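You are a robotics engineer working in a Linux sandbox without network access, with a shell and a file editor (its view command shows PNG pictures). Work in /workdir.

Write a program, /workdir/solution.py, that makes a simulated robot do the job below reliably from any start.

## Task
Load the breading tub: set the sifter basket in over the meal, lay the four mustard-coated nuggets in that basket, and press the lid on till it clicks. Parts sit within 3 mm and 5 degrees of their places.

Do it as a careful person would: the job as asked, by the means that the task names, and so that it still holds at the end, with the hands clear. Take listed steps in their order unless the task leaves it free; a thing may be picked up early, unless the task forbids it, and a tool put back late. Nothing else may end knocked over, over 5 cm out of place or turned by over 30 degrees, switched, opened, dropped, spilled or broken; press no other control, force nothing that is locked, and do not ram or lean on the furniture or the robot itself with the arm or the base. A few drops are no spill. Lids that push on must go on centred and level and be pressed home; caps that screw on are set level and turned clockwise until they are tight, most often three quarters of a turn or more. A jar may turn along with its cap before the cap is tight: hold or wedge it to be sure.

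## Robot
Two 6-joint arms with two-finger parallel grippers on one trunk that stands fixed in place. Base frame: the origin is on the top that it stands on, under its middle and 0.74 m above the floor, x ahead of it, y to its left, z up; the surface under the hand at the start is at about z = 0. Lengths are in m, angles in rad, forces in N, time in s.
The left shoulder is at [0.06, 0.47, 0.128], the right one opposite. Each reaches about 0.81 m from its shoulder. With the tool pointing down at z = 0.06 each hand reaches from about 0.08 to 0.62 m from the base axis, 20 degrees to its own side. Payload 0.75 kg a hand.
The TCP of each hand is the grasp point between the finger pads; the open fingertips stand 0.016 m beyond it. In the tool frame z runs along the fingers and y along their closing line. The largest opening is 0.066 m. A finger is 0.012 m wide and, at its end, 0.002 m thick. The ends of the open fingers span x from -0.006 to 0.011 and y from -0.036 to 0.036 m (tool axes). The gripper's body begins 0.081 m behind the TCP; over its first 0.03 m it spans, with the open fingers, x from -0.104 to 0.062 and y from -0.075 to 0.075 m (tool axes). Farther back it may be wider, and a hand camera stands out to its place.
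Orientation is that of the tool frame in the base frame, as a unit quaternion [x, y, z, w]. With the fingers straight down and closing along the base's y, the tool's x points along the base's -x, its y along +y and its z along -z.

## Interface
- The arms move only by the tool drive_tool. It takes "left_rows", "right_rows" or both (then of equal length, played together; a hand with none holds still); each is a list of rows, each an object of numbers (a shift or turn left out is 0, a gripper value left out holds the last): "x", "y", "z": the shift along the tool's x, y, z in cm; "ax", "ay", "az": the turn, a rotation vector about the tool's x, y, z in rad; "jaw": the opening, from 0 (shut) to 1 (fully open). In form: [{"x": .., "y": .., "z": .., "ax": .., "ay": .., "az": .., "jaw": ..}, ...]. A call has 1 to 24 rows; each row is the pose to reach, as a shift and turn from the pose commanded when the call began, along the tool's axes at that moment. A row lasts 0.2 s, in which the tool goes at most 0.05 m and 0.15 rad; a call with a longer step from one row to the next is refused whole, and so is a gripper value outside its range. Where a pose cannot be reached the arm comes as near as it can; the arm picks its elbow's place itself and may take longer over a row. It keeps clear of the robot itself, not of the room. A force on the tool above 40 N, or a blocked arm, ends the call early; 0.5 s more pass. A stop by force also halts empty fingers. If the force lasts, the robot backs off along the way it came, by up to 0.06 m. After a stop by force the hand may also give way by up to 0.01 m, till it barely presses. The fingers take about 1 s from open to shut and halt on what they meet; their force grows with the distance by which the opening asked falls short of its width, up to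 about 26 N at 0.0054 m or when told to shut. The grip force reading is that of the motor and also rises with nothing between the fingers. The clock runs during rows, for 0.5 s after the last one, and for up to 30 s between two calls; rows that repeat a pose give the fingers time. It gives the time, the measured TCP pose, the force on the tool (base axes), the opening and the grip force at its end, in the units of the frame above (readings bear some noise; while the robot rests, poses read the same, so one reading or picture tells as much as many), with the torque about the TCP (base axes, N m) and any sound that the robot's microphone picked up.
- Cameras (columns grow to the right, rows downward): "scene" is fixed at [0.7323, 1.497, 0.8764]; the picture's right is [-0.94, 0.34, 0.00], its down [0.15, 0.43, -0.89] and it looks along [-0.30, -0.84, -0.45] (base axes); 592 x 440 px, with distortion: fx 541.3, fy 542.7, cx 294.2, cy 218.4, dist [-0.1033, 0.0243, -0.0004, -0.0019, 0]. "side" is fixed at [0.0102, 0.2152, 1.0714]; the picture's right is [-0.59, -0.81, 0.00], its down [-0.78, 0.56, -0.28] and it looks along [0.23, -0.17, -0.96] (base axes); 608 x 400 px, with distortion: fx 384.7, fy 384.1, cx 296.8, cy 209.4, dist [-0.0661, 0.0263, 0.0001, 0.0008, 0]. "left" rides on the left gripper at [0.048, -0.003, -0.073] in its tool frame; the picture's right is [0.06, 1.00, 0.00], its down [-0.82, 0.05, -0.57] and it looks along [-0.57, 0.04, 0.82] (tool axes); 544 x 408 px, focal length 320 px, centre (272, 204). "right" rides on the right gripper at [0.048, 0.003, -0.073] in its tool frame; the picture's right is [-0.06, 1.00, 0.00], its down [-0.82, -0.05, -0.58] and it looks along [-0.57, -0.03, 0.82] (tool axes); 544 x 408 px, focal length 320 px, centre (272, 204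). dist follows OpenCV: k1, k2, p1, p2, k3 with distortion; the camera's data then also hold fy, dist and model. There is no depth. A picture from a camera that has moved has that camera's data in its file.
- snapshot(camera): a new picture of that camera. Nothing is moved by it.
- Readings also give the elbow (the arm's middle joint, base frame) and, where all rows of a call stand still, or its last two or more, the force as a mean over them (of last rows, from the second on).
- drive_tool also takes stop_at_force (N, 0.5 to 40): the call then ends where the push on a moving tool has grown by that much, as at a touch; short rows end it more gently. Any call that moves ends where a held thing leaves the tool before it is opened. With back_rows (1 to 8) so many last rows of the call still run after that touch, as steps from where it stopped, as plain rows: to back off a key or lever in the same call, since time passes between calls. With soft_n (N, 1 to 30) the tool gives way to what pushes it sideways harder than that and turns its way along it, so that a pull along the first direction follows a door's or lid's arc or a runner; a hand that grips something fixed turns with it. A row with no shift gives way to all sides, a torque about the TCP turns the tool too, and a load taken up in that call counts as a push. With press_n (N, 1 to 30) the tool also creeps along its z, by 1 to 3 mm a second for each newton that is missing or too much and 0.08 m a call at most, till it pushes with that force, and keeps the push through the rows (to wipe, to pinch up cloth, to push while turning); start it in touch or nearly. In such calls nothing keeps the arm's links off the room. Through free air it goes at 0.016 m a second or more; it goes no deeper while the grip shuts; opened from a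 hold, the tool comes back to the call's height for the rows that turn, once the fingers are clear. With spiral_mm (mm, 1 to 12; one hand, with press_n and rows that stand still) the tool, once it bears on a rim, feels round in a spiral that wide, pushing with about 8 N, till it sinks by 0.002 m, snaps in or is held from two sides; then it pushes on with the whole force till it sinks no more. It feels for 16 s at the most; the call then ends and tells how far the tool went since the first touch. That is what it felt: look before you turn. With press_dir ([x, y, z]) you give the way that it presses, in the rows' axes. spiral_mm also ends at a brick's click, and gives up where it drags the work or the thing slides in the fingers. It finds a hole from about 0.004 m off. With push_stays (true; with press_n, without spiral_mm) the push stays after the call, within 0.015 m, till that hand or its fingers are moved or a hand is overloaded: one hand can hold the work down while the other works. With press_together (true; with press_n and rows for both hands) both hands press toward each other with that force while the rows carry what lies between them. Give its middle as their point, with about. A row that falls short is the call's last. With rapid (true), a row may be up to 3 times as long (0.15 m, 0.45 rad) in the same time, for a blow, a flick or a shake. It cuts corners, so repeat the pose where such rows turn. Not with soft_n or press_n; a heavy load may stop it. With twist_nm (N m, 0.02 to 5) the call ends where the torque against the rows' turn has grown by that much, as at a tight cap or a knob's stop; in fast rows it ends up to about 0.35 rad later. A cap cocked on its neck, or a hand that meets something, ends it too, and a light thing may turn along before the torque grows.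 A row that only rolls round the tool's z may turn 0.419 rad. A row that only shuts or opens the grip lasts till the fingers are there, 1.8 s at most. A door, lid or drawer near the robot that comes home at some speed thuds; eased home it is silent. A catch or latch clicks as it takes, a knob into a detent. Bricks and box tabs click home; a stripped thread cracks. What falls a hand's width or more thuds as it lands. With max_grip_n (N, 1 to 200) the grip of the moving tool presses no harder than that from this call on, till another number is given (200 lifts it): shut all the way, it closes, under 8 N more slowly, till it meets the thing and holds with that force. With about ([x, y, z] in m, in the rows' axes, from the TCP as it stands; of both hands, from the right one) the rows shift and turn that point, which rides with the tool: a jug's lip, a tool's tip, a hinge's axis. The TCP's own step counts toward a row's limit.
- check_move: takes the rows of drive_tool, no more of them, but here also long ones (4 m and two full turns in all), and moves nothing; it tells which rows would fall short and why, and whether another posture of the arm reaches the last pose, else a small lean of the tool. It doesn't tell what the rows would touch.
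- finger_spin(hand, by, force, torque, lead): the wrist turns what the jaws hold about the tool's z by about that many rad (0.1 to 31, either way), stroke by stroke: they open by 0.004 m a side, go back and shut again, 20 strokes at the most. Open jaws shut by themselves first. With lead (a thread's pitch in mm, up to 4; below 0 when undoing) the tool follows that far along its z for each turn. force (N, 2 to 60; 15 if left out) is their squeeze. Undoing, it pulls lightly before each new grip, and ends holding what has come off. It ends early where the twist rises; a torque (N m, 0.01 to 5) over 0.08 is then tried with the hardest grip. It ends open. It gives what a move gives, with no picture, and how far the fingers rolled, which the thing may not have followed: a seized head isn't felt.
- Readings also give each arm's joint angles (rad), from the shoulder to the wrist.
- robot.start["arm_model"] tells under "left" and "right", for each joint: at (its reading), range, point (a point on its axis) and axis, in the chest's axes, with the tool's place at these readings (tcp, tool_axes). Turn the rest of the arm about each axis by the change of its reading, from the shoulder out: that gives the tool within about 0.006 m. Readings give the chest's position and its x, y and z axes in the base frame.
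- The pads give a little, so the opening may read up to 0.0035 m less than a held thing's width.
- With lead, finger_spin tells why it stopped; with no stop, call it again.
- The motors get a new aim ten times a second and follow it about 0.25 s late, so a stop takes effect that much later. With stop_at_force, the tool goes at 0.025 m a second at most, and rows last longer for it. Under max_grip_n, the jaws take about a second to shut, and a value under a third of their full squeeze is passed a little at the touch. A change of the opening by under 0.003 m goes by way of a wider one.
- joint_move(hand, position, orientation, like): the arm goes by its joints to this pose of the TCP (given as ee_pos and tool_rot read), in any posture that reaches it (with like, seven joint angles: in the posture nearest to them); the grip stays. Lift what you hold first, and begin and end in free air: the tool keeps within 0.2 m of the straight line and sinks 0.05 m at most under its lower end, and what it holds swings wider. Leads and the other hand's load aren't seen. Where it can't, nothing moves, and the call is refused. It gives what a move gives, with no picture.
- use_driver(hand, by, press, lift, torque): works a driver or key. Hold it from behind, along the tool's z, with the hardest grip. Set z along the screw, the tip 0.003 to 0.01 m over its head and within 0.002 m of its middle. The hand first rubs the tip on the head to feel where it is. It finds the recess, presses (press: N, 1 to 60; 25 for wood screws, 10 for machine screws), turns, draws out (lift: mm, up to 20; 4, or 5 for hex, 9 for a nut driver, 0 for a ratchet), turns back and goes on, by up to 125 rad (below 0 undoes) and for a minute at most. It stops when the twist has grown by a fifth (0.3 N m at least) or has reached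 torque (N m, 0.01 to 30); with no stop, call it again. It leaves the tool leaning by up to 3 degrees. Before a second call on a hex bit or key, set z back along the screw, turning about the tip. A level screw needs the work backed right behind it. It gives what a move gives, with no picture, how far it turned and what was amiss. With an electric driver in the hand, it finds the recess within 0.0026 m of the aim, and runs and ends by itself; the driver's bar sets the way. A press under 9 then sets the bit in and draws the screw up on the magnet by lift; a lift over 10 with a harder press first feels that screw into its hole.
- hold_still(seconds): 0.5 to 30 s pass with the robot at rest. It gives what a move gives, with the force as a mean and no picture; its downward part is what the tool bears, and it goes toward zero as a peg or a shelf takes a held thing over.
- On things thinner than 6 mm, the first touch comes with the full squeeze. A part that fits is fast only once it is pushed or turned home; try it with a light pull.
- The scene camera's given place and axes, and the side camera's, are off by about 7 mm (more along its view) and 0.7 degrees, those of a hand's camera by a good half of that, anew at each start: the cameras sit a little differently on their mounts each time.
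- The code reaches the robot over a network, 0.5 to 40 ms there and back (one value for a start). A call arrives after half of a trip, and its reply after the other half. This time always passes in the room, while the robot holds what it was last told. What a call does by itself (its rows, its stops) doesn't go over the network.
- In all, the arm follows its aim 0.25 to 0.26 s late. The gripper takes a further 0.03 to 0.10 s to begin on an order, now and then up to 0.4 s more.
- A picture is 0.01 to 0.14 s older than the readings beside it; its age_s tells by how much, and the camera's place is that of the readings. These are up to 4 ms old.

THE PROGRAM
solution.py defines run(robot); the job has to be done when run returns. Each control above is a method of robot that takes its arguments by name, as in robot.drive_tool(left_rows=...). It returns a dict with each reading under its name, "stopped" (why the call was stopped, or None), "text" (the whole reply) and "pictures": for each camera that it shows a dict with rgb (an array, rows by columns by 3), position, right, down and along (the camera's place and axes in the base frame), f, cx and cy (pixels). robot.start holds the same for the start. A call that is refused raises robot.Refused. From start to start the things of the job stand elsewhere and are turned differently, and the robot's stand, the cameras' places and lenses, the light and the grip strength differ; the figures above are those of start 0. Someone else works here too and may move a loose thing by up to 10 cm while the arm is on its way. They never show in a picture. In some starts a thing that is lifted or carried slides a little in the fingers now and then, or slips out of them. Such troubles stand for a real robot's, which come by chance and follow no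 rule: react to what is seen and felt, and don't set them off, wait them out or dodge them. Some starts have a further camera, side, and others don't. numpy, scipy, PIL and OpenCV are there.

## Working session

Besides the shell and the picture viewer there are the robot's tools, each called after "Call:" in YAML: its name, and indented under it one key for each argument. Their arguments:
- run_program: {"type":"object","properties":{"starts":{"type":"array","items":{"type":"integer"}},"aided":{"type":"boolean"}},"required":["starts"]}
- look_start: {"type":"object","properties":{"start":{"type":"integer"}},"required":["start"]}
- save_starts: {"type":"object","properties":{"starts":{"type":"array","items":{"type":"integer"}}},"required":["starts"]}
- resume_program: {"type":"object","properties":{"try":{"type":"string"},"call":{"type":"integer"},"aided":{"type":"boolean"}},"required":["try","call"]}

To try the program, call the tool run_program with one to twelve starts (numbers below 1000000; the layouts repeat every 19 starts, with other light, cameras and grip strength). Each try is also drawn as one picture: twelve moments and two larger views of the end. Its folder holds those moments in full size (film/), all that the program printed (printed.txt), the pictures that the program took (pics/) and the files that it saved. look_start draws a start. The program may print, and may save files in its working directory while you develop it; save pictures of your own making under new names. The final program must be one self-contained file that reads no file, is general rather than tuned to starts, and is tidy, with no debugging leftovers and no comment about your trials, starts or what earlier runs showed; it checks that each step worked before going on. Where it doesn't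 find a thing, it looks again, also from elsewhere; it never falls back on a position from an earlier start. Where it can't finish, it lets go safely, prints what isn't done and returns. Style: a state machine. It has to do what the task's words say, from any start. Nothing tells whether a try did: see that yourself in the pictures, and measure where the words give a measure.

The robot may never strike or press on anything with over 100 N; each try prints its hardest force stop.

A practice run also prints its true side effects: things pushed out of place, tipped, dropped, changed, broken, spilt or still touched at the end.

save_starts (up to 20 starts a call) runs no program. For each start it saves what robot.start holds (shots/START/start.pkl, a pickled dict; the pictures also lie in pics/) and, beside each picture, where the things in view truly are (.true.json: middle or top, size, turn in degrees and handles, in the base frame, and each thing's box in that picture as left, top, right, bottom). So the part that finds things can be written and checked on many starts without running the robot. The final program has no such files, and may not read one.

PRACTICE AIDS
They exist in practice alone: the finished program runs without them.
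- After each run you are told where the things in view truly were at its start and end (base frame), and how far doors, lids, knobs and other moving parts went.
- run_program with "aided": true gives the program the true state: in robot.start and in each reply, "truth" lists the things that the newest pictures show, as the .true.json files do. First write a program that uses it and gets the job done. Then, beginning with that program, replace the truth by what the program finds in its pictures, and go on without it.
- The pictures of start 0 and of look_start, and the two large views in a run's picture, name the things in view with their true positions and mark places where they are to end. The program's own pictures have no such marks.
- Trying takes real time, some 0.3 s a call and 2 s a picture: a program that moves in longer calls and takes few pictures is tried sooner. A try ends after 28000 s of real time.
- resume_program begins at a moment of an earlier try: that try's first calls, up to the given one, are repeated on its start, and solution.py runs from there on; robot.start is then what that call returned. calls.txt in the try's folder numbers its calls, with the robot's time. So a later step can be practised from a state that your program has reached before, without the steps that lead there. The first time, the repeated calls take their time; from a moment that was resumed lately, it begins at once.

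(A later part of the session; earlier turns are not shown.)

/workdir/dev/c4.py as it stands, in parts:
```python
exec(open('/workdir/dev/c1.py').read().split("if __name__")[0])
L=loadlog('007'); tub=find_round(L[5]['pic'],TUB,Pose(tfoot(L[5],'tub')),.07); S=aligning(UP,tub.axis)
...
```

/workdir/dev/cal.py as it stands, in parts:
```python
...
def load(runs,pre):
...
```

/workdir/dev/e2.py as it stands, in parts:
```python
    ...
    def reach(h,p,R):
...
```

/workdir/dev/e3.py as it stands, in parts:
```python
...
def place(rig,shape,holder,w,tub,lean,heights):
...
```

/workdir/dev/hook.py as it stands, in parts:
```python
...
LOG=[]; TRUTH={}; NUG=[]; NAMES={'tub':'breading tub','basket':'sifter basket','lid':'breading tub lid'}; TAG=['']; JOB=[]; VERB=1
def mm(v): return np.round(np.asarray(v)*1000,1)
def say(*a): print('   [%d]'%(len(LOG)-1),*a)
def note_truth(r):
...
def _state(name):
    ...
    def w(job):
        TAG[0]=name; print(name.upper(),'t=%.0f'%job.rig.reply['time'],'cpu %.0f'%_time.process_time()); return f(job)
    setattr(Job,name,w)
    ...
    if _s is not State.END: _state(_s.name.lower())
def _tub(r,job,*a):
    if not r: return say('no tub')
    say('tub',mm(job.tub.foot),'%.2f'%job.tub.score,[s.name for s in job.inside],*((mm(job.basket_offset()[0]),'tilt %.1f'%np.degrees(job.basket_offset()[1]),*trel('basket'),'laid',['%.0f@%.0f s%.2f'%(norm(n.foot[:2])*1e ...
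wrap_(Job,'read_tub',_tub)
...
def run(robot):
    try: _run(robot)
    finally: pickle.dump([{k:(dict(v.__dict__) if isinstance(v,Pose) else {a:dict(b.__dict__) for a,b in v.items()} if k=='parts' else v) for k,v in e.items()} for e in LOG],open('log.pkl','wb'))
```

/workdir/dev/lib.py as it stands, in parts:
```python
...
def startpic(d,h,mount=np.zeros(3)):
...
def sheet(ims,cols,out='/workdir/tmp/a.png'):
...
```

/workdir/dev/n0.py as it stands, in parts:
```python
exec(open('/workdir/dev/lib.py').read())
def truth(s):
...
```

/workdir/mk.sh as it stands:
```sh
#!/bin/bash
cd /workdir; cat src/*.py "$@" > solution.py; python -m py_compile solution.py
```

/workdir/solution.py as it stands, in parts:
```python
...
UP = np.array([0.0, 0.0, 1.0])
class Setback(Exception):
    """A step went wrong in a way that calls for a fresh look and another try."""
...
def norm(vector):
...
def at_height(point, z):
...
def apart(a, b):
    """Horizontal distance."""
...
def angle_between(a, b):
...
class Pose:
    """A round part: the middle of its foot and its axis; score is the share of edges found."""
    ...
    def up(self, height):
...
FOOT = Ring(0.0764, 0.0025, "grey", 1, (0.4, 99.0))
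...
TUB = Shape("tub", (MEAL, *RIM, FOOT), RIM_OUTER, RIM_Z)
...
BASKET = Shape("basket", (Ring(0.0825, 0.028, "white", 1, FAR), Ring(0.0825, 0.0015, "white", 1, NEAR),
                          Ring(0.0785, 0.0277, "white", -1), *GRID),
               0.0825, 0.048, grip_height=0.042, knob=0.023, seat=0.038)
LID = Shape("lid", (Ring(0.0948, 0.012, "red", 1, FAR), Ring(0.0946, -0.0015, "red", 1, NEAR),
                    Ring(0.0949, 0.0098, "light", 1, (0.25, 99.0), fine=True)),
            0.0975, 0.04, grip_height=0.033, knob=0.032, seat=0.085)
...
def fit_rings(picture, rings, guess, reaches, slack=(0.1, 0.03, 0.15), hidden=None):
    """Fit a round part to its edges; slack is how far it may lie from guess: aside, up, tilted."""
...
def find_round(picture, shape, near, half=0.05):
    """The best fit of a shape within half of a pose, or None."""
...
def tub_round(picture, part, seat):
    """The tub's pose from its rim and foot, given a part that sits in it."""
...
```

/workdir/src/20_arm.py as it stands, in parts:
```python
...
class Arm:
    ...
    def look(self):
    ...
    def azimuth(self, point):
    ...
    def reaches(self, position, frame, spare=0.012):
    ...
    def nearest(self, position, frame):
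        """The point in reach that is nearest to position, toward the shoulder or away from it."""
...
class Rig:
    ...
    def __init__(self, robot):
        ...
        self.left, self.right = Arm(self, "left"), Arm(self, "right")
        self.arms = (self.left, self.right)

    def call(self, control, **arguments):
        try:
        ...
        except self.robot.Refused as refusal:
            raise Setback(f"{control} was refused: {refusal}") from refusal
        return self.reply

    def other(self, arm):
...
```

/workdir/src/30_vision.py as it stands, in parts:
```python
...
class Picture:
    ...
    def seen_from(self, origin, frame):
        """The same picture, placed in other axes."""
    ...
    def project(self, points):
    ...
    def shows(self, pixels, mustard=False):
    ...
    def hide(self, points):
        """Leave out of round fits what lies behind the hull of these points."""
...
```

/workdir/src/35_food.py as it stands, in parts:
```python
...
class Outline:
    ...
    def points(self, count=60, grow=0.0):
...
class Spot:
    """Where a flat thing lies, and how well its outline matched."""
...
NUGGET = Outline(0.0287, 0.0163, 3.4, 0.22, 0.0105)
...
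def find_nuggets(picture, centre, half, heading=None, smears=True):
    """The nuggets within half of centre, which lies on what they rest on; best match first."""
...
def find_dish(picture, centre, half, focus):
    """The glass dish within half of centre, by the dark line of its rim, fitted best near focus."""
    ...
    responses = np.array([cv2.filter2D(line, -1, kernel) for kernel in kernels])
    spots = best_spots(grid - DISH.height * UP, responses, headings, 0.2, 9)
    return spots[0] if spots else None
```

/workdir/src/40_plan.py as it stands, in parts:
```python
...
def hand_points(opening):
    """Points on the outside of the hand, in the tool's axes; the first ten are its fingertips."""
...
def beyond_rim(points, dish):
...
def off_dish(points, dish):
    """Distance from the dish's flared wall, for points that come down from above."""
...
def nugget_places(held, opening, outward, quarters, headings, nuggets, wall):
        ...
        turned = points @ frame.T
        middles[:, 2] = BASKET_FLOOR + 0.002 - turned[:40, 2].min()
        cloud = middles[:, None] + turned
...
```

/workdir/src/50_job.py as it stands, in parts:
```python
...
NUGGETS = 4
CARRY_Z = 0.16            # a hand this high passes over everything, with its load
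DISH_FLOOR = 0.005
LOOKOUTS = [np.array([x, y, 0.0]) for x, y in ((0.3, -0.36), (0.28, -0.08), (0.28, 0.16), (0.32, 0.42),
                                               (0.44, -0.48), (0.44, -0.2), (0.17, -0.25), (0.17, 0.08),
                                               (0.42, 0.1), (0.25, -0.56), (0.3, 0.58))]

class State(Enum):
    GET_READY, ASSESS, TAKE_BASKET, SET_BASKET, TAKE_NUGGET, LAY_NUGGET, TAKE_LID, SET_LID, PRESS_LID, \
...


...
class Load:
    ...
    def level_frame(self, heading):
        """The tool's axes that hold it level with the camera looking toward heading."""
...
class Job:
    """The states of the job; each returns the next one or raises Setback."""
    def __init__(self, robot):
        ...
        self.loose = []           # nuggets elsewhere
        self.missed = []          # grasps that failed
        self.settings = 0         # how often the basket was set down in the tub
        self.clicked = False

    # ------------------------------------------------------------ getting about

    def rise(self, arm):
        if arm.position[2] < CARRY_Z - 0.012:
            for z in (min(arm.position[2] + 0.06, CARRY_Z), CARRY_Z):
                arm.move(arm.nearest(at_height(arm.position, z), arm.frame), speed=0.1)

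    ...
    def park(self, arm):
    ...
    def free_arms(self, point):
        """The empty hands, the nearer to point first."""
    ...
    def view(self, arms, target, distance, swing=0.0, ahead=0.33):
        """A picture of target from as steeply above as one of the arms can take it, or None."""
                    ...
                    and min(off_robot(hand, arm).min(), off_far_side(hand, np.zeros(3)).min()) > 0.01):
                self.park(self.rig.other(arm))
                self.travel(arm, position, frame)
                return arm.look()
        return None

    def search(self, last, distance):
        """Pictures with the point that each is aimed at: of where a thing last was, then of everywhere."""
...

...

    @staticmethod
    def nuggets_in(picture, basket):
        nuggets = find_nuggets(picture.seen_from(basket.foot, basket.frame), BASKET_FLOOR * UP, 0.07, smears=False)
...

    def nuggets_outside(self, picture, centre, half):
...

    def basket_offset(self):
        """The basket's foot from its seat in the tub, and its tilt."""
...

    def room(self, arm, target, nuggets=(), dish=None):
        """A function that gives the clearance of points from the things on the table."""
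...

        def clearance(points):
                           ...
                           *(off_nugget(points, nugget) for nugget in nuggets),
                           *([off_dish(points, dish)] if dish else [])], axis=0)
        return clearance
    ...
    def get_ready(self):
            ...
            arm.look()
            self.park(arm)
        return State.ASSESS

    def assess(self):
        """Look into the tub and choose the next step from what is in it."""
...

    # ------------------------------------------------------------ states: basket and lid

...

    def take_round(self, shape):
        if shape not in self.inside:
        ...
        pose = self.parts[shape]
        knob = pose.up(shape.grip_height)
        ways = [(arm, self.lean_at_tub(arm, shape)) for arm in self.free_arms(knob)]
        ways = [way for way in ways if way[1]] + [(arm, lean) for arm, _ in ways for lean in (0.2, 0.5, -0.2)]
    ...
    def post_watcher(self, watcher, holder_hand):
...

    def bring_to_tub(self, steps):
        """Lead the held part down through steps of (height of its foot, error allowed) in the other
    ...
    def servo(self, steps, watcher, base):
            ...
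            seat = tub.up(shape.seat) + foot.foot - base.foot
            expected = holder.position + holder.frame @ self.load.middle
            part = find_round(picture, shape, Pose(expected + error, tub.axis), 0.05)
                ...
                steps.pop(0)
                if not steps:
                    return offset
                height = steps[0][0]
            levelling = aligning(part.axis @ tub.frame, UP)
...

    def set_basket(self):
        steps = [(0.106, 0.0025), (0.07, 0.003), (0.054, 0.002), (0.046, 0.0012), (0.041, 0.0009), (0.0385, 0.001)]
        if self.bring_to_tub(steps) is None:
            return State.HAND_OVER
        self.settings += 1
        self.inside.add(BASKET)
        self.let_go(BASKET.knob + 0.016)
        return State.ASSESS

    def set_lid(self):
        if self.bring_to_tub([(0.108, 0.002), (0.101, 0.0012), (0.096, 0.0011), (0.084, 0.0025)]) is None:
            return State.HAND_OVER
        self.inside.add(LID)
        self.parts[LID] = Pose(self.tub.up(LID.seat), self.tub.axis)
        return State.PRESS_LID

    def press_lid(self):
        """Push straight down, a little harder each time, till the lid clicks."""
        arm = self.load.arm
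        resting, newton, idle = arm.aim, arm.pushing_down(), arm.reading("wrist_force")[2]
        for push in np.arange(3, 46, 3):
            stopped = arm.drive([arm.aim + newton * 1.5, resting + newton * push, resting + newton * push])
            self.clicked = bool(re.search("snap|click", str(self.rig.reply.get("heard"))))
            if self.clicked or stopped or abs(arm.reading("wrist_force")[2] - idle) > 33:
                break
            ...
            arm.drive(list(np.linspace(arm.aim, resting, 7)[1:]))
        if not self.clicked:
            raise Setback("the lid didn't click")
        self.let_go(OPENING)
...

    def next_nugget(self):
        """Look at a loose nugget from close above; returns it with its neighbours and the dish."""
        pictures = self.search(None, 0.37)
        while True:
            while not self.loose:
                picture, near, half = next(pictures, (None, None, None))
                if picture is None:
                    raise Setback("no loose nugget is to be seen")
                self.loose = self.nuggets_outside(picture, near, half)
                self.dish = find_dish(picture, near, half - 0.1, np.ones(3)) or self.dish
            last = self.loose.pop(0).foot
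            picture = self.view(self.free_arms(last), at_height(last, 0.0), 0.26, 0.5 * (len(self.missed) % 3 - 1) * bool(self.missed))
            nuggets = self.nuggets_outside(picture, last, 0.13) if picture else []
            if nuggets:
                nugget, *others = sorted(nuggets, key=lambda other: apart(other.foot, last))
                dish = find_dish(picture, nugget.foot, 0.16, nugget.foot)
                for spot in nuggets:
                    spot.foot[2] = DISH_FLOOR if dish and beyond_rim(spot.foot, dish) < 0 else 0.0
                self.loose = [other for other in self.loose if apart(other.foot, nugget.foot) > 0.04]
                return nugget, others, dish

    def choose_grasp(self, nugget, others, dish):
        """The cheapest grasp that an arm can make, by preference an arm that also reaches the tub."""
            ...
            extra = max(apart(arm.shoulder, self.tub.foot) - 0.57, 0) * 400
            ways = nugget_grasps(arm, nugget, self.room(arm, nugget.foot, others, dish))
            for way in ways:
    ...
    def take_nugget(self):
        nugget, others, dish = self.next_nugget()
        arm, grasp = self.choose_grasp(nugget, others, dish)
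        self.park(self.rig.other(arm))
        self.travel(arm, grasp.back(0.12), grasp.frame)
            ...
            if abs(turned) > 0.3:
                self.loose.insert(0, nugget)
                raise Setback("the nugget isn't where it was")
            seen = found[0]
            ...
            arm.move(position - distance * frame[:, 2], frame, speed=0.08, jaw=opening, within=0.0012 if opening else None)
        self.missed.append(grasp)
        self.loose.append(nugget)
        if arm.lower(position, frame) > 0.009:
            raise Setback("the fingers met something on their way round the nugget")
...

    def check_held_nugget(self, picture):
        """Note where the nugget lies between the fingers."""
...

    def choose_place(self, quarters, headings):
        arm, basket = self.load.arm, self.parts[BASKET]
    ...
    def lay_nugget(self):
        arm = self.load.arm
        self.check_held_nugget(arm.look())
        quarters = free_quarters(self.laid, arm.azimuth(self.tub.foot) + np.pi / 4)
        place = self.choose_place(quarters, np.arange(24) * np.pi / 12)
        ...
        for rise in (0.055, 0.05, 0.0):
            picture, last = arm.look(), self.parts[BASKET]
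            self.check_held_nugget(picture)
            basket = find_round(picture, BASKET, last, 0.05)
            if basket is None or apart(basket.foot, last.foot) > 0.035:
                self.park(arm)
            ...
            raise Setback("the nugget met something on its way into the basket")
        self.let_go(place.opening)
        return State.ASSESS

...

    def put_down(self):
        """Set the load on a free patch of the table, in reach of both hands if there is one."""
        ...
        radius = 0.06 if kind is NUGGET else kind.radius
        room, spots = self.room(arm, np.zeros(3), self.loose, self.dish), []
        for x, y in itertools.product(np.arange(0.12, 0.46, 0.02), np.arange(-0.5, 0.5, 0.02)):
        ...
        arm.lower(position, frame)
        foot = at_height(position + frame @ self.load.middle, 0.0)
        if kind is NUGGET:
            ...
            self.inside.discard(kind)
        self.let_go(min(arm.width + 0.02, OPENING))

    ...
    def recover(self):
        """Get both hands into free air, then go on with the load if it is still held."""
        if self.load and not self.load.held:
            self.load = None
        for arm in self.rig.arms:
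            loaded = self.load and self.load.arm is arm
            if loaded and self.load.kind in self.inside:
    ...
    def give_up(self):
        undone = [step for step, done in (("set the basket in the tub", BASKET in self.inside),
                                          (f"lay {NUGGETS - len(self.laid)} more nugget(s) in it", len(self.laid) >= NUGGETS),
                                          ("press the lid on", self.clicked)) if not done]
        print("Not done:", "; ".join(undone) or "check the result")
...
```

```bash
cd /workdir; cat > dev/c1.py <<'E'
exec(open('/workdir/dev/lib.py').read())
import sys
d=pickle.load(open('shots/6/start.pkl','rb'))
class R: start=d
job=Job(R()); base={h:startpic(d,h) for h in('left','right')}
def fake(arm,p,f):
    b=base[arm.name]; q=b.seen_from(b.tcp,b.frame); q=copy.copy(q); q.eye=p+f@q.eye; q.axes=q.axes@f.T; return q
last={}
job.park=lambda arm:None
def travel(arm,p,f): last[arm.name]=(p,f)
job.travel=travel
for a in job.rig.arms: a.look=(lambda a: lambda: fake(a,*last[a.name]))(a)
xs,ys=np.meshgrid(np.arange(0.66,0.0,-0.004),np.arange(0.75,-0.75,-0.004),indexing='ij'); G=np.stack([xs,ys,xs*0+.01],-1)
if len(sys.argv)>1: LOOKOUTS=[np.array([x,y,0.]) for x,y in eval(sys.argv[1])]
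ims=[]; tot=np.zeros(xs.shape)
for t in LOOKOUTS:
    pic=job.view(job.free_arms(t),t,0.37,0.0,0.36)
    if pic is None: print(t,'none'); continue
    m=pic.shows(pic.project(G),True)&(np.abs(G-t)[...,:2].max(-1)<0.27+.03); m=ndimage.binary_erosion(m,iterations=7)
    tot+=m; im=np.dstack([m*255,np.minimum(tot,2)*80,m*0]).astype(np.uint8); cv2.putText(im,str(t[:2]*100)+' h%.2f'%pic.eye[2],(3,12),0,.45,(255,255,255)); 
    cv2.rectangle(im,(int((.75-.04)/.004),int((.66-.5)/.004)),(int((.75+.53)/.004),int((.66-.12)/.004)),(0,0,255)); ims.append(np.pad(im,((1,1),(1,1),(0,0)),constant_values=255))
sheet(ims,4)
E
python dev/c1.py; python dev/n0.py 2>&1 | cut -c1-220
```

```text
0 tub [0.305, -0.096] DL 0.617 DR 0.447 leaf [0.602, -0.128] -96.0 [0.42, 0.193]
     [0.331, -0.294, 0.016] 190 dishC -44 fing 22 tub 110 tubF 89 oth 102 DR 0.32 DL 0.81
     [0.178, -0.312, 0.011] 5 dishC 72 fing 63 tub 161 tubF 139 oth 154 DR 0.20 DL 0.79
     [0.43, -0.318, 0.016] -57 dishC -30 fing 9 tub 165 tubF 157 oth 102 DR 0.40 DL 0.87
     [0.323, -0.421, 0.016] 31 dishC -39 fing 17 tub 235 tubF 214 oth 127 DR 0.27 DL 0.93
1 tub [0.355, 0.016] DL 0.541 DR 0.569 leaf [0.601, -0.009] -89.0 [0.42, 0.193]
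     [0.224, -0.234, 0.011] 208 dishC 26 fing 10 tub 192 tubF 175 oth 174 DR 0.29 DL 0.72
     [0.491, -0.277, 0.011] 122 dishC 31 fing 9 tub 233 tubF 224 oth 126 DR 0.47 DL 0.86
     [0.394, -0.196, 0.016] 92 dishC -46 fing 38 tub 126 tubF 117 oth 75 DR 0.43 DL 0.75
     [0.401, -0.121, 0.011] -2 dishC 29 fing 8 tub 55 tubF 32 oth 75 DR 0.49 DL 0.68
2 tub [0.314, -0.112] DL 0.635 DR 0.439 leaf [0.617, 0.039] -88.0 [0.42, 0.193]
     [0.229, -0.341, 0.011] 85 dishC 21 fing -1 tub 154 tubF 143 oth 110 DR 0.21 DL 0.83
     [0.448, -0.525, 0.011] -64 dishC 65 fing 53 tub 344 tubF 335 oth 170 DR 0.39 DL 1.07
     [0.332, -0.302, 0.016] 30 dishC -52 fing 30 tub 101 tubF 79 oth 98 DR 0.32 DL 0.82
     [0.333, -0.4, 0.016] 266 dishC -60 fing 52 tub 199 tubF 190 oth 98 DR 0.28 DL 0.91
3 tub [0.386, -0.116] DL 0.671 DR 0.481 leaf [0.615, -0.095] -90.0 [0.42, 0.193]
     [0.29, -0.283, 0.016] 148 dishC -33 fing 11 tub 103 tubF 81 oth 78 DR 0.30 DL 0.79
     [0.294, -0.361, 0.016] 90 dishC -44 fing 23 tub 172 tubF 158 oth 78 DR 0.26 DL 0.86
     [0.383, -0.487, 0.011] 97 dishC 27 fing 17 tub 281 tubF 272 oth 154 DR 0.32 DL 1.01
     [0.475, -0.284, 0.011] 262 dishC 15 fing -7 tub 100 tubF 83 oth 185 DR 0.45 DL 0.86
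4 tub [0.208, -0.096] DL 0.585 DR 0.402 leaf [0.617, -0.083] -89.0 [0.42, 0.193]
     [0.346, -0.402, 0.016] -12 dishC -58 fing 36 tub 246 tubF 225 oth 149 DR 0.29 DL 0.92
     [0.49, -0.365, 0.011] 216 dishC 30 fing 12 tub 300 tubF 278 oth 149 DR 0.44 DL 0.94
     [0.458, -0.096, 0.011] 93 dishC 155 fing 146 tub 160 tubF 139 oth 271 DR 0.55 DL 0.69
     [0.221, -0.297, 0.011] 17 dishC 29 fing 16 tub 111 tubF 89 oth 163 DR 0.24 DL 0.78
5 tub [0.355, -0.095] DL 0.637 DR 0.477 leaf [0.599, -0.118] -90.0 [0.42, 0.193]
     [0.326, -0.225, 0.011] 163 dishC 25 fing 3 tub 43 tubF 22 oth 100 DR 0.36 DL 0.74
     [0.502, -0.506, 0.011] -77 dishC 71 fing 55 tub 346 tubF 338 oth 191 DR 0.44 DL 1.07
     [0.291, -0.319, 0.016] 131 dishC -41 fing 21 tub 143 tubF 122 oth 100 DR 0.28 DL 0.82
     [0.311, -0.501, 0.011] -70 dishC 41 fing 27 tub 318 tubF 303 oth 183 DR 0.25 DL 1.00
6 tub [0.309, -0.083] DL 0.606 DR 0.460 leaf [0.552, 0.058] -90.0 [0.42, 0.193]
     [0.153, 0.033, 0.011] 75 dishC 242 fing 226 tub 104 tubF 82 oth 333 DR 0.51 DL 0.45
     [0.236, -0.29, 0.016] 140 dishC -36 fing 17 tub 129 tubF 107 oth 79 DR 0.25 DL 0.78
     [0.309, -0.261, 0.016] 106 dishC -61 fing 48 tub 88 tubF 76 oth 79 DR 0.33 DL 0.77
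     [0.178, -0.388, 0.011] 107 dishC 22 fing -0 tub 242 tubF 223 oth 114 DR 0.14 DL 0.87
7 tub [0.351, 0.019] DL 0.537 DR 0.569 leaf [0.601, 0.097] -97.0 [0.42, 0.193]
     [0.348, -0.208, 0.016] 122 dishC -58 fing 41 tub 137 tubF 120 oth 144 DR 0.39 DL 0.74
     [0.15, -0.121, 0.011] 136 dishC 110 fing 97 tub 155 tubF 133 oth 215 DR 0.36 DL 0.60
     [0.235, -0.319, 0.011] -85 dishC 15 fing -7 tub 267 tubF 253 oth 158 DR 0.23 DL 0.81
     [0.49, -0.232, 0.011] -90 dishC 30 fing 9 tub 197 tubF 181 oth 144 DR 0.49 DL 0.82
8 tub [0.275, -0.061] DL 0.573 DR 0.462 leaf [0.558, -0.047] -89.0 [0.42, 0.193]
     [0.12, -0.236, 0.011] 165 dishC 80 fing 68 tub 144 tubF 122 oth 239 DR 0.24 DL 0.71
     [0.359, -0.248, 0.016] -2 dishC -48 fing 27 tub 115 tubF 93 oth 116 DR 0.37 DL 0.78
     [0.442, -0.329, 0.011] 104 dishC 32 fing 10 tub 226 tubF 213 oth 116 DR 0.41 DL 0.89
     [0.334, -0.471, 0.011] 18 dishC 61 fing 39 tub 324 tubF 302 oth 178 DR 0.27 DL 0.98
9 tub [0.299, -0.031] DL 0.555 DR 0.500 leaf [0.602, 0.017] -90.0 [0.42, 0.193]
     [0.495, -0.28, 0.011] 126 dishC 35 fing 14 tub 227 tubF 220 oth 164 DR 0.47 DL 0.87
     [0.365, -0.38, 0.016] 184 dishC -30 fing 9 tub 265 tubF 244 oth 164 DR 0.32 DL 0.90
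     [0.26, -0.178, 0.011] 29 dishC 23 fing 1 tub 62 tubF 42 oth 143 DR 0.35 DL 0.68
     [0.202, -0.309, 0.011] 255 dishC 48 fing 26 tub 204 tubF 197 oth 143 DR 0.21 DL 0.79
10 tub [0.397, -0.022] DL 0.596 DR 0.561 leaf [0.61, -0.026] -90.0 [0.42, 0.193]
     [0.36, -0.359, 0.016] 55 dishC -51 fing 33 tub 249 tubF 233 oth 79 DR 0.32 DL 0.88
     [0.281, -0.354, 0.016] 106 dishC -31 fing 9 tub 262 tubF 244 oth 79 DR 0.25 DL 0.85
     [0.181, -0.319, 0.011] 226 dishC 69 fing 49 tub 277 tubF 268 oth 106 DR 0.19 DL 0.80
     [0.499, -0.348, 0.011] 74 dishC 39 fing 17 tub 252 tubF 234 oth 139 DR 0.46 DL 0.93
11 tub [0.191, -0.105] DL 0.590 DR 0.388 leaf [0.607, -0.123] -87.0 [0.42, 0.193]
     [0.443, -0.201, 0.011] -40 dishC 49 fing 28 tub 180 tubF 167 oth 133 DR 0.47 DL 0.77
     [0.19, -0.353, 0.011] 224 dishC 60 fing 40 tub 158 tubF 138 oth 295 DR 0.17 DL 0.83
     [0.413, -0.071, 0.011] 254 dishC 179 fing 166 tub 135 tubF 113 oth 133 DR 0.53 DL 0.65
     [0.493, -0.403, 0.011] 179 dishC 33 fing 26 tub 334 tubF 315 oth 208 DR 0.44 DL 0.97
12 tub [0.232, -0.132] DL 0.626 DR 0.379 leaf [0.561, -0.103] -85.0 [0.42, 0.193]
     [0.451, -0.376, 0.011] -3 dishC 41 fing 33 tub 238 tubF 218 oth 201 DR 0.40 DL 0.93
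     [0.312, -0.531, 0.011] -48 dishC 71 fing 52 tub 317 tubF 300 oth 208 DR 0.26 DL 1.03
     [0.376, -0.19, 0.011] 83 dishC 60 fing 51 tub 65 tubF 43 oth 201 DR 0.42 DL 0.73
     [0.175, -0.354, 0.011] 55 dishC 25 fing 4 tub 139 tubF 126 oth 224 DR 0.16 DL 0.83
13 tub [0.264, 0.024] DL 0.490 DR 0.534 leaf [0.607, -0.099] -89.0 [0.42, 0.193]
     [0.283, -0.108, 0.011] 10 dishC 42 fing 20 tub 43 tubF 22 oth 196 DR 0.43 DL 0.62
     [0.221, -0.324, 0.011] 249 dishC 29 fing 7 tub 261 tubF 249 oth 121 DR 0.22 DL 0.81
     [0.411, 0.04, 0.011] 14 dishC 190 fing 168 tub 58 tubF 50 oth 196 DR 0.62 DL 0.56
     [0.325, -0.386, 0.011] 149 dishC 26 fing 4 tub 325 tubF 304 oth 121 DR 0.28 DL 0.90
14 tub [0.254, -0.102] DL 0.604 DR 0.416 leaf [0.612, -0.12] -91.0 [0.42, 0.193]
     [0.295, -0.286, 0.016] 211 dishC -36 fing 14 tub 99 tubF 76 oth 139 DR 0.30 DL 0.79
     [0.419, -0.532, 0.011] 132 dishC 72 fing 53 tub 371 tubF 357 oth 144 DR 0.36 DL 1.06
     [0.453, -0.203, 0.011] 178 dishC 48 fing 27 tub 133 tubF 119 oth 178 DR 0.48 DL 0.78
     [0.326, -0.422, 0.016] -49 dishC -38 fing 19 tub 238 tubF 222 oth 139 DR 0.27 DL 0.93
15 tub [0.332, -0.094] DL 0.626 DR 0.464 leaf [0.566, -0.086] -92.0 [0.42, 0.193]
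     [0.153, -0.056, 0.011] 205 dishC 204 fing 183 tub 93 tubF 75 oth 279 DR 0.42 DL 0.53
     [0.3, -0.293, 0.016] -21 dishC -43 fing 21 tub 112 tubF 90 oth 173 DR 0.30 DL 0.80
     [0.447, -0.385, 0.011] 262 dishC 37 fing 15 tub 223 tubF 207 oth 173 DR 0.40 DL 0.94
     [0.179, -0.447, 0.011] -85 dishC 22 fing 1 tub 295 tubF 279 oth 196 DR 0.12 DL 0.92
16 tub [0.271, -0.066] DL 0.576 DR 0.456 leaf [0.567, -0.014] -88.0 [0.42, 0.193]
     [0.265, -0.263, 0.016] 8 dishC -63 fing 41 tub 107 tubF 85 oth 83 DR 0.29 DL 0.76
     [0.38, -0.442, 0.011] 16 dishC 32 fing 10 tub 301 tubF 281 oth 135 DR 0.32 DL 0.97
     [0.288, -0.343, 0.016] 40 dishC -67 fing 46 tub 188 tubF 167 oth 83 DR 0.26 DL 0.84
     [0.171, -0.233, 0.011] 184 dishC 29 fing 21 tub 105 tubF 84 oth 99 DR 0.26 DL 0.71
17 tub [0.257, -0.101] DL 0.604 DR 0.418 leaf [0.612, -0.042] -95.0 [0.42, 0.193]
     [0.405, -0.383, 0.016] 174 dishC -53 fing 44 tub 228 tubF 207 oth 80 DR 0.36 DL 0.92
     [0.469, -0.473, 0.011] 247 dishC 18 fing -3 tub 338 tubF 317 oth 92 DR 0.41 DL 1.03
     [0.3, -0.348, 0.016] 185 dishC -52 fing 43 tub 161 tubF 139 oth 111 DR 0.27 DL 0.85
     [0.485, -0.382, 0.011] 180 dishC 27 fing 20 tub 272 tubF 251 oth 80 DR 0.43 DL 0.95
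18 tub [0.313, -0.029] DL 0.559 DR 0.508 leaf [0.555, 0.015] -87.0 [0.42, 0.193]
     [0.177, -0.283, 0.011] -87 dishC 23 fing 2 tub 198 tubF 182 oth 133 DR 0.22 DL 0.76
     [0.181, -0.15, 0.011] 260 dishC 24 fing 2 tub 89 tubF 71 oth 133 DR 0.34 DL 0.63
     [0.367, -0.233, 0.016] 90 dishC -43 fing 22 tub 121 tubF 110 oth 98 DR 0.39 DL 0.77
     [0.443, -0.295, 0.011] 124 dishC 33 fing 12 tub 206 tubF 197 oth 98 DR 0.42 DL 0.86
```

View /workdir/tmp/a.png

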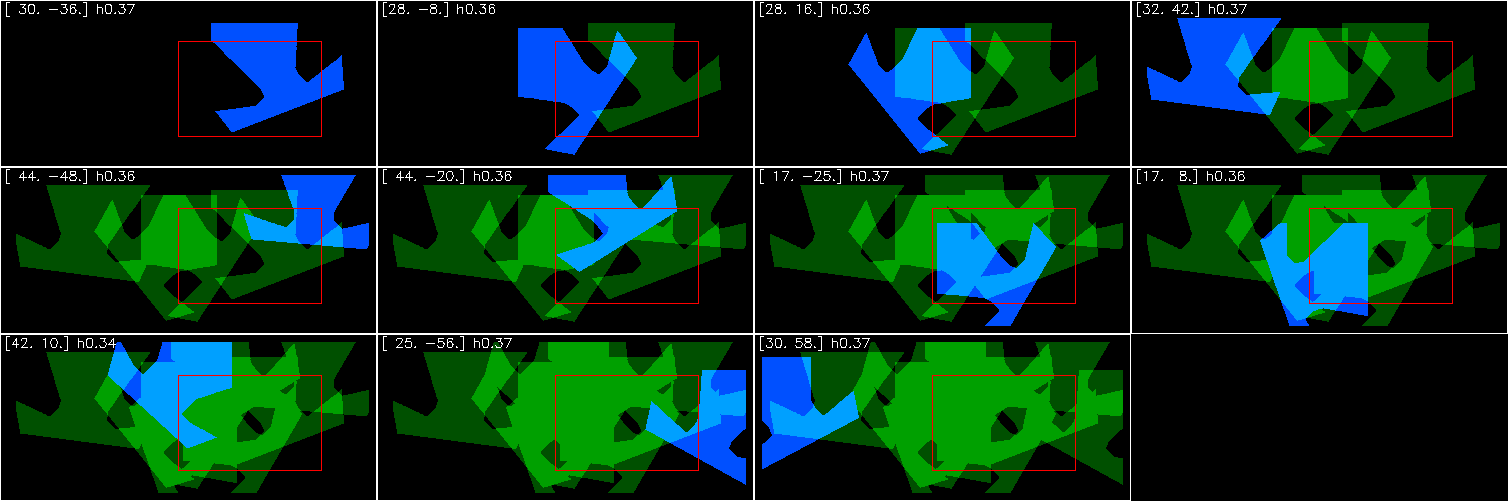

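```bash
cd /workdir; cat > dev/c2.py <<'E'
s=open('/workdir/dev/c1.py').read(); exec(s[:s.index('if len(sys.argv)')])
D=float(sys.argv[1]); C=[]
for x in np.arange(0.14,0.47,0.04):
    for y in np.arange(-0.58,0.6,0.04):
        t=np.array([x,y,0.]); pic=job.view(job.free_arms(t),t,D,0.0,0.36)
        if pic is None: continue
        m=pic.shows(pic.project(G),True)&(np.abs(G-t)[...,:2].max(-1)<0.27+.03)
        ray=G-pic.eye; m&=np.hypot(ray[...,0],ray[...,1])<0.85*pic.eye[2]
        C.append((t,ndimage.binary_erosion(m,iterations=7)))
W=((xs>.1)&(xs<.53)&(ys>-.56)&(ys<-.15))*1.0+((xs>.1)&(xs<.53)&(ys>-.62)&(ys<.1))*.3+((xs>.1)&(xs<.53)&(np.abs(ys)<.64))*.04
for sy in(.47,-.47): W[np.hypot(xs-.06,ys-sy)<.115]=0
tot=W.sum(); out=[]
for k in range(14):
    t,m=max(C,key=lambda c:(W*c[1]).sum()); W=W*np.where(m,0.03,1); out.append((round(t[0],2),round(t[1],2))); print(np.round(t[:2]*100),'left %.3f'%(W.sum()/tot))
print(str([tuple(map(float,o)) for o in out]))
E
python dev/c2.py 0.37 > tmp/o1 & python dev/c2.py 0.43 > tmp/o2; wait; paste tmp/o1 tmp/o2
```

```text
[ 26. -34.] left 0.565	[ 30. -30.] left 0.507
[ 26. -46.] left 0.368	[ 26. -38.] left 0.352
[ 34. -22.] left 0.247	[ 38. -22.] left 0.221
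[30.  6.] left 0.181	[38. -2.] left 0.148
[ 14. -30.] left 0.129	[ 38. -46.] left 0.113
[ 46. -30.] left 0.089	[ 26. -50.] left 0.087
[ 22. -50.] left 0.066	[18. 18.] left 0.064
[34. 22.] left 0.049	[ 14. -26.] left 0.047
[26. 50.] left 0.038	[34. 38.] left 0.037
[ 34. -50.] left 0.028	[ 42. -38.] left 0.029
[14. 14.] left 0.019	[38.  6.] left 0.023
[46. -6.] left 0.014	[26. 42.] left 0.018
[22. 38.] left 0.010	[ 42. -14.] left 0.014
[ 14. -26.] left 0.008	[38. 50.] left 0.011
[(0.26, -0.34), (0.26, -0.46), (0.34, -0.22), (0.3, 0.06), (0.14, -0.3), (0.46, -0.3), (0.22, -0.5), (0.34, 0.22), (0.26, 0.5), (0.34, -0.5), (0.14, 0.14), (0.46, -0.06), (0.22, 0.38), (0.14, -0.26)]	[(0.3, -0.3), (0.26, -0.38), (0.38, -0.22), (0.38, -0.02), (0.38, -0.46), (0.26, -0.5), (0.18, 0.18), (0.14, -0.26), (0.34, 0.38), (0.42, -0.38), (0.38, 0.06), (0.26, 0.42), (0.42, -0.14), (0.38, 0.5)]
```

```bash
cd /workdir; python - <<'E'
def sub(path, old, new):
    s=open(path).read(); assert s.count(old)==1, (path, old, s.count(old)); open(path,'w').write(s.replace(old,new))
def block(path, a, b, new):
    s=open(path).read(); i=s.index(a); j=s.index(b,i); open(path,'w').write(s[:i]+new+s[j:])
J='src/50_job.py'; A='src/20_arm.py'; F='src/35_food.py'; P='src/40_plan.py'
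block(J,'LOOKOUTS = [','class State','''LOOKOUTS = ((0.26, -0.34), (0.26, -0.46), (0.34, -0.22), (0.3, 0.06), (0.14, -0.3), (0.46, -0.3), (0.22, -0.5),
            (0.34, -0.5), (0.14, 0.14), (0.46, -0.06), (0.34, 0.22), (0.26, 0.5), (0.22, 0.38))   # cover the table
FIRST_LOOK = {TUB: (0.28, -0.08), BASKET: (0.28, 0.16), LID: (0.32, 0.42)}


''')
block(J,'        self.missed = []','    # ------------------------------------------------------------ getting','''        self.missed = []          # grasps that failed
        self.shift = np.zeros(3)  # the basket from its seat, as measured from above
        self.watched = None       # the tub's foot in the watching hand's view
        self.surveys = Counter()  # how often each lookout was searched for nuggets
        self.settings = 0         # how often the basket was set down in the tub
        self.delivered = 0        # nuggets let go in the basket
        self.table_bare = False   # no loose nugget was found anywhere

''')
block(J,'    def search(self','    @staticmethod\n    def nuggets_in','''    def survey(self, lookouts):
        """Pictures of the table from each lookout, then again from another side."""
        for swing, lookout in itertools.product((0.0, -0.6), lookouts):
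            target = at_height(lookout, 0.0)
            picture = self.view(self.free_arms(target), target, 0.37, swing, 0.36)
            if picture:
                yield picture, target, 0.27

    def search(self, shape, last, distance):
        """Pictures, each with the point that it is aimed at and the reach of the search round that:
        of where a part last was, then of everywhere."""
        for swing, farther in ((0.0, 0.0), (0.5, 0.07)) if last is not None else ():
            picture = self.view(self.free_arms(last), last, distance + farther, swing)
            if picture:
                yield picture, at_height(last, 0.0), 0.13
        first = FIRST_LOOK[shape] if last is None else last
        yield from self.survey(sorted((first, *LOOKOUTS), key=lambda lookout: apart(lookout, first)))

    # ------------------------------------------------------------ looking at things

    def read_tub(self, picture, near, half, from_above=True):
        """Find the tub in a picture and note what is in it; returns whether it was found.

        From the side the clear tub is hard to place, so a basket in it stands for it."""
        for shape in sorted((TUB, BASKET, LID), key=lambda shape: shape not in (self.inside or {TUB})):
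            pose = find_round(picture, shape, Pose(near + shape.seat * UP), half)
            if pose is None or pose.foot[2] < 0.6 * shape.seat and shape is not TUB:
                continue
            self.tub = Pose(pose.up(-shape.seat), pose.axis)
            if shape is TUB:
                self.inside, self.laid = set(), []
                return True
            self.parts[shape] = pose
            self.inside = {BASKET} if shape is BASKET else self.inside | {LID}
            if abs(self.tub.foot[2]) > 0.016 or pose.tilt > 0.13:
                self.tub = Pose(at_height(self.tub.foot, 0.0))
            elif shape is BASKET and from_above:
                self.tub = tub_round(picture, pose, shape.seat) or self.tub
                self.shift = (pose.foot - self.tub.up(shape.seat)) @ self.tub.frame
                nuggets = self.nuggets_in(picture, pose)
                self.laid = self.laid if self.load and len(nuggets) < len(self.laid) else nuggets
            elif shape is BASKET:
                self.tub.foot -= pose.frame @ at_height(self.shift, 0.0)
            return True
        return False

''')
block(J,'    def basket_offset','    def room','''    def note_loose(self, nuggets):
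        self.loose = nuggets + [old for old in self.loose if all(apart(old.foot, new.foot) > 0.04 for new in nuggets)]

    @property
    def basket_seated(self):
        basket = self.parts[BASKET]
        return abs(basket.foot[2] - self.tub.up(BASKET.seat)[2]) < 0.008 and angle_between(basket.axis, self.tub.axis) < 0.08

    @property
    def basket_full(self):
        return len(self.laid) >= NUGGETS or self.delivered >= NUGGETS and self.table_bare

''')
block(J,'    def assess(self):','    # ------------------------------------------------------------ states: basket','''    def find_tub(self):
        """Look into the tub from close above."""
        for _ in range(3):
            last = at_height(self.tub.foot, 0.05) if self.tub else None
            if not any(self.read_tub(*sight) for sight in self.search(TUB, last, 0.25)):
                break
            if last is not None and apart(last, self.tub.foot) < 0.04:
                return
        raise Setback("the tub isn't to be seen")

    def assess(self):
        """Choose the next step from what is in the tub."""
        self.find_tub()
        if LID in self.inside and self.rig.clicked:
            return State.WITHDRAW
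        self.rig.clicked = False
        if LID in self.inside:
            self.inside.remove(LID)
            return State.TAKE_LID
        if BASKET in self.inside and not self.basket_seated:
            self.inside.remove(BASKET)
        centred = norm(self.shift[:2]) < (0.002 if self.settings < 4 else 0.0028)
        if BASKET not in self.inside or not centred and (self.basket_full or not self.laid):
            return State.TAKE_BASKET
        return State.TAKE_LID if self.basket_full else State.TAKE_NUGGET

''')
block(J,'    def take_round(self','        knob = pose.up(shape.grip_height)\n        ways','''    def locate(self, shape):
        """Look for the basket or the lid."""
        last = self.parts.pop(shape, None)
        for picture, near, half in self.search(shape, last and last.foot, 0.34):
            pose = find_round(picture, shape, Pose(near), half + 0.08)
            if pose:
                self.parts[shape] = pose
                return pose
        raise Setback(f"the {shape.name} isn't to be seen")

    def take_round(self, shape):
        pose = self.parts[shape] if shape in self.inside else self.locate(shape)
''')
sub(J,'''        self.park(self.rig.other(arm))
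        self.travel(arm, knob - 0.14 * frame[:, 2], frame)
''','''        if shape in self.inside:
            self.watch_tub(arm, frame)
        else:
            self.park(self.rig.other(arm))
        self.travel(arm, knob - 0.14 * frame[:, 2], frame)
''')
block(J,'    def bring_to_tub','            expected = holder','''    def watch_tub(self, holder, frame):
        """Find the tub in the view of the hand that will watch the holder come in with these tool axes."""
        watcher, last = self.rig.other(holder), self.tub
        self.park(holder)
        self.post_watcher(watcher, at_height(last.foot, 0.13) + hand_points(0.03) @ frame.T)
        picture = watcher.look()
        if not self.read_tub(picture, at_height(last.foot, 0.0), 0.13, from_above=False):
            self.find_tub()
            raise Setback("the watching hand doesn't see the tub")
        if apart(last.foot, self.tub.foot) > 0.035:
            raise Setback("the tub isn't where it was")
        self.watched = fit_rings(picture, [FOOT], self.tub, (2.5, 2, 1.5), (0.01, 1e-4, 1e-4))

    def bring_to_tub(self):
        """Hold the part over the tub in the other hand's view; returns whether it is in reach."""
        holder = self.load.arm
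        frame = self.load.level_frame(holder.azimuth(self.tub.foot))
        if not holder.reaches(at_height(self.tub.foot, 0.105 + self.load.kind.grip_height), frame, 0.006):
            return False
        self.watch_tub(holder, frame)
        self.travel(holder, holder.nearest(at_height(self.tub.foot, CARRY_Z + 0.005), frame), frame)
        return True

    def servo(self, steps):
        """Lead the held part down through steps of (height of its foot, error allowed) while it is watched."""
        holder, shape, tub, base = self.load.arm, self.load.kind, self.tub, self.watched
        steps, error = list(steps), np.zeros(3)
        for tries in range(30):
            picture = self.rig.other(holder).look()
            foot = fit_rings(picture, [FOOT], base, (4, 2.5, 2, 1.5), (0.01, 1e-4, 1e-4))
            if foot.count < 0.5 * base.count:
                raise Setback("the tub has moved")
            seat = tub.up(shape.seat) + foot.foot - base.foot
''')
sub(J,'''                if not steps:
                    return offset
''','''                if not steps:
                    return
''')
block(J,'    def set_basket','    def press_lid','''    def set_basket(self):
        steps = [(0.054, 0.002), (0.046, 0.0012), (0.041, 0.0009), (0.0385, 0.001)]
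        if BASKET not in self.inside:
            if not self.bring_to_tub():
                return State.HAND_OVER
            steps = [(0.106, 0.0025), (0.07, 0.003), *steps]
        self.servo(steps)
        self.settings += 1
        self.inside.add(BASKET)
        self.let_go(BASKET.knob + 0.016)
        return State.ASSESS

    def set_lid(self):
        if not self.bring_to_tub():
            return State.HAND_OVER
        self.servo([(0.108, 0.002), (0.101, 0.0012), (0.096, 0.0011), (0.084, 0.0025)])
        self.inside.add(LID)
        self.parts[LID] = Pose(self.tub.up(LID.seat), self.tub.axis)
        return State.PRESS_LID

''')
sub(J,'''            self.clicked = bool(re.search("snap|click", str(self.rig.reply.get("heard"))))
            if self.clicked or stopped''','''            if self.rig.clicked or stopped''')
sub(J,'        if not self.clicked:\n','        if not self.rig.clicked:\n')
sub(J,'("press the lid on", self.clicked)','("press the lid on", self.rig.clicked)')
sub(J,'''len(self.laid) >= NUGGETS),
''','''self.basket_full),
''')
sub(A,'''        self.arms = (self.left, self.right)
''','''        self.arms = (self.left, self.right)
        self.clicked = False      # whether the lid was heard to click
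''')
sub(A,'''from refusal
''','''from refusal
        self.clicked |= bool(re.search("snap|click", str(self.reply.get("heard"))))
''')
block(J,'    def next_nugget','    def choose_grasp','''    def next_nugget(self):
        """Look at a loose nugget from close above; returns it and its neighbours, or nothing."""
        pictures = self.survey(sorted(LOOKOUTS, key=self.surveys.__getitem__))
        while True:
            while not self.loose:
                picture, near, half = next(pictures, (None, None, None))
                if picture is None:
                    return []
                self.surveys[tuple(near[:2])] += 1
                self.note_loose(self.nuggets_outside(picture, near, half))
            last = self.loose.pop(0).foot
            picture = self.view(self.free_arms(last), at_height(last, 0.0), 0.26, (0.0, 0.5, -0.5)[len(self.missed) % 3])
            nuggets = self.nuggets_outside(picture, last, 0.13) if picture else []
            if nuggets:
                nuggets.sort(key=lambda nugget: apart(nugget.foot, last))
                self.dish = find_dish(picture, nuggets[0].foot, 0.16, nuggets[0].foot) or self.dish
                for nugget in nuggets:
                    nugget.foot[2] = DISH_FLOOR if self.dish and beyond_rim(nugget.foot, self.dish) < 0 else 0.0
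                self.note_loose(nuggets)
                return nuggets

''')
sub(J,'def choose_grasp(self, nugget, others, dish):','def choose_grasp(self, nugget, others):')
sub(J,'self.room(arm, nugget.foot, others, dish))','self.room(arm, nugget.foot, others))')
sub(J,'def room(self, arm, target, nuggets=(), dish=None):','def room(self, arm, target, nuggets=()):')
sub(J,'*([off_dish(points, dish)] if dish else [])]','*([off_dish(points, self.dish)] if self.dish else [])]')
sub(J,'self.room(arm, np.zeros(3), self.loose, self.dish)','self.room(arm, np.zeros(3), self.loose)')
sub(J,'''        nugget, others, dish = self.next_nugget()
        arm, grasp = self.choose_grasp(nugget, others, dish)
''','''        nuggets = self.next_nugget()
        self.table_bare = not nuggets
        if self.table_bare:
            return State.ASSESS if self.basket_full else State.GIVE_UP
        nugget, dish = nuggets[0], self.dish
        arm, grasp = self.choose_grasp(nugget, nuggets[1:])
''')
sub(J,'''                self.loose.insert(0, nugget)
                raise Setback("the nugget isn't where it was")''','''                raise Setback("the nugget isn't where it was")''')
sub(J,'''        self.missed.append(grasp)
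        self.loose.append(nugget)
''','''        self.missed.append(grasp)
        self.loose.append(self.loose.pop(0))
''')
block(J,'    def check_held_nugget','    def choose_place','''    def look_past_nugget(self):
        """A picture with the held nugget left out; notes whether that has slid in the fingers."""
        load, arm = self.load, self.load.arm
        if not load.held:
            raise Setback("the nugget has slipped out")
        picture = arm.look()
        own = picture.seen_from(arm.position + arm.frame @ load.middle, arm.frame @ load.axes)
        found = find_nuggets(own, -NUGGET.height * UP, 0.02, heading=0.0, smears=False)
        slide = at_height(found[0].foot, 0.0) if found else np.zeros(3)
        if abs((load.axes @ slide)[0]) > 0.004:
            load.middle = load.middle + load.axes @ slide * [1, 0, 1]
        own.hide(slide + np.r_[NUGGET.points(20, -0.004) + 0.006 * UP, NUGGET.points(20, -0.002) - 0.002 * UP])
        return picture

''')
sub(J,'''        self.check_held_nugget(arm.look())
''','''        self.look_past_nugget()
''')
sub(J,'''            picture, last = arm.look(), self.parts[BASKET]
            self.check_held_nugget(picture)
            basket = find_round(picture, BASKET, last, 0.05)
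''','''            last = self.parts[BASKET]
            basket = find_round(self.look_past_nugget(), BASKET, last, 0.05)
''')
sub(J,'''                self.park(arm)
                self.assess()
                raise Setback("the basket isn't where it was")''','''                self.find_tub()
                raise Setback("the basket isn't where it was")''')
sub(J,'''        self.let_go(place.opening)
''','''        self.delivered += 1
        self.let_go(place.opening)
''')
block(J,'''        foot = at_height(position + frame @ self.load.middle, 0.0)''','        self.let_go(min(arm.width','''        self.note_below()
''')
sub(J,'''    def put_down(self):''','''    def note_below(self):
        """Expect the load on the table under the hand."""
        arm, kind = self.load.arm, self.load.kind
        foot = at_height(arm.position + arm.frame @ self.load.middle, 0.0)
        if kind is NUGGET:
            self.note_loose([Spot(foot, 0.0, 1.0)])
        else:
            self.parts[kind] = Pose(foot)
            self.inside.discard(kind)

    def put_down(self):''')
sub(J,'''        if self.load and not self.load.held:
            self.load = None
''','''        if self.load and not self.load.held:
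            self.note_below()
            self.load = None
''')
sub(F,'responses, headings, 0.2, 9)','responses, headings, 0.45, 9)')
sub(P,'BASKET_FLOOR + 0.002 -','BASKET_FLOOR + 0.004 -')
H='dev/hook.py'
sub(H,"def say(*a): print('   [%d]'%(len(LOG)-1),*a)","""TRACE=open('trace.txt','w',buffering=1); _print=print
def note(*a): _print(*a,file=TRACE)
def print(*a): note('!!',*a); _print('[%d t=%.0f]'%(len(LOG)-1,JOB[0].rig.reply['time']),*a)
def say(*a): note('   [%d]'%(len(LOG)-1),*a)""")
sub(H,"TAG[0]=name; print(","TAG[0]=name; note(")
sub(H,"def _tub(r,job,*a):","def _tub(r,job,*a,**k):")
sub(H,"(mm(job.basket_offset()[0]),'tilt %.1f'%np.degrees(job.basket_offset()[1]),","(mm(job.shift),'tilt %.1f'%np.degrees(job.parts[BASKET].tilt),")
sub(H,"    finally: pickle","    finally: _print('pictures',len(LOG),'cpu %.0f'%_time.process_time()); pickle")
E
./mk.sh dev/hook.py && python -m pyflakes solution.py 2>/dev/null | head; grep -n "self.clicked\|basket_offset\|check_held" src/*
```

```text
src/20_arm.py:220:        self.clicked = False      # whether the lid was heard to click
src/20_arm.py:227:        self.clicked |= bool(re.search("snap|click", str(self.reply.get("heard"))))
```

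```bash
cd /workdir; python - <<'E'
def sub(path, old, new):
    s=open(path).read(); assert s.count(old)==1, (path, old, s.count(old)); open(path,'w').write(s.replace(old,new))
J='src/50_job.py'
sub(J,'''        self.missed.append(grasp)
        self.loose.append(self.loose.pop(0))
''','')
sub(J,'''        arm, grasp = self.choose_grasp(nugget, nuggets[1:])
''','''        self.loose.append(self.loose.pop(0))
        arm, grasp = self.choose_grasp(nugget, nuggets[1:])
        self.missed.append(grasp)
''')
sub(J,'abs(self.tub.foot[2]) > 0.016','abs(self.tub.foot[2]) > 0.025')
E
./mk.sh dev/hook.py
```

```text
(no output)
```

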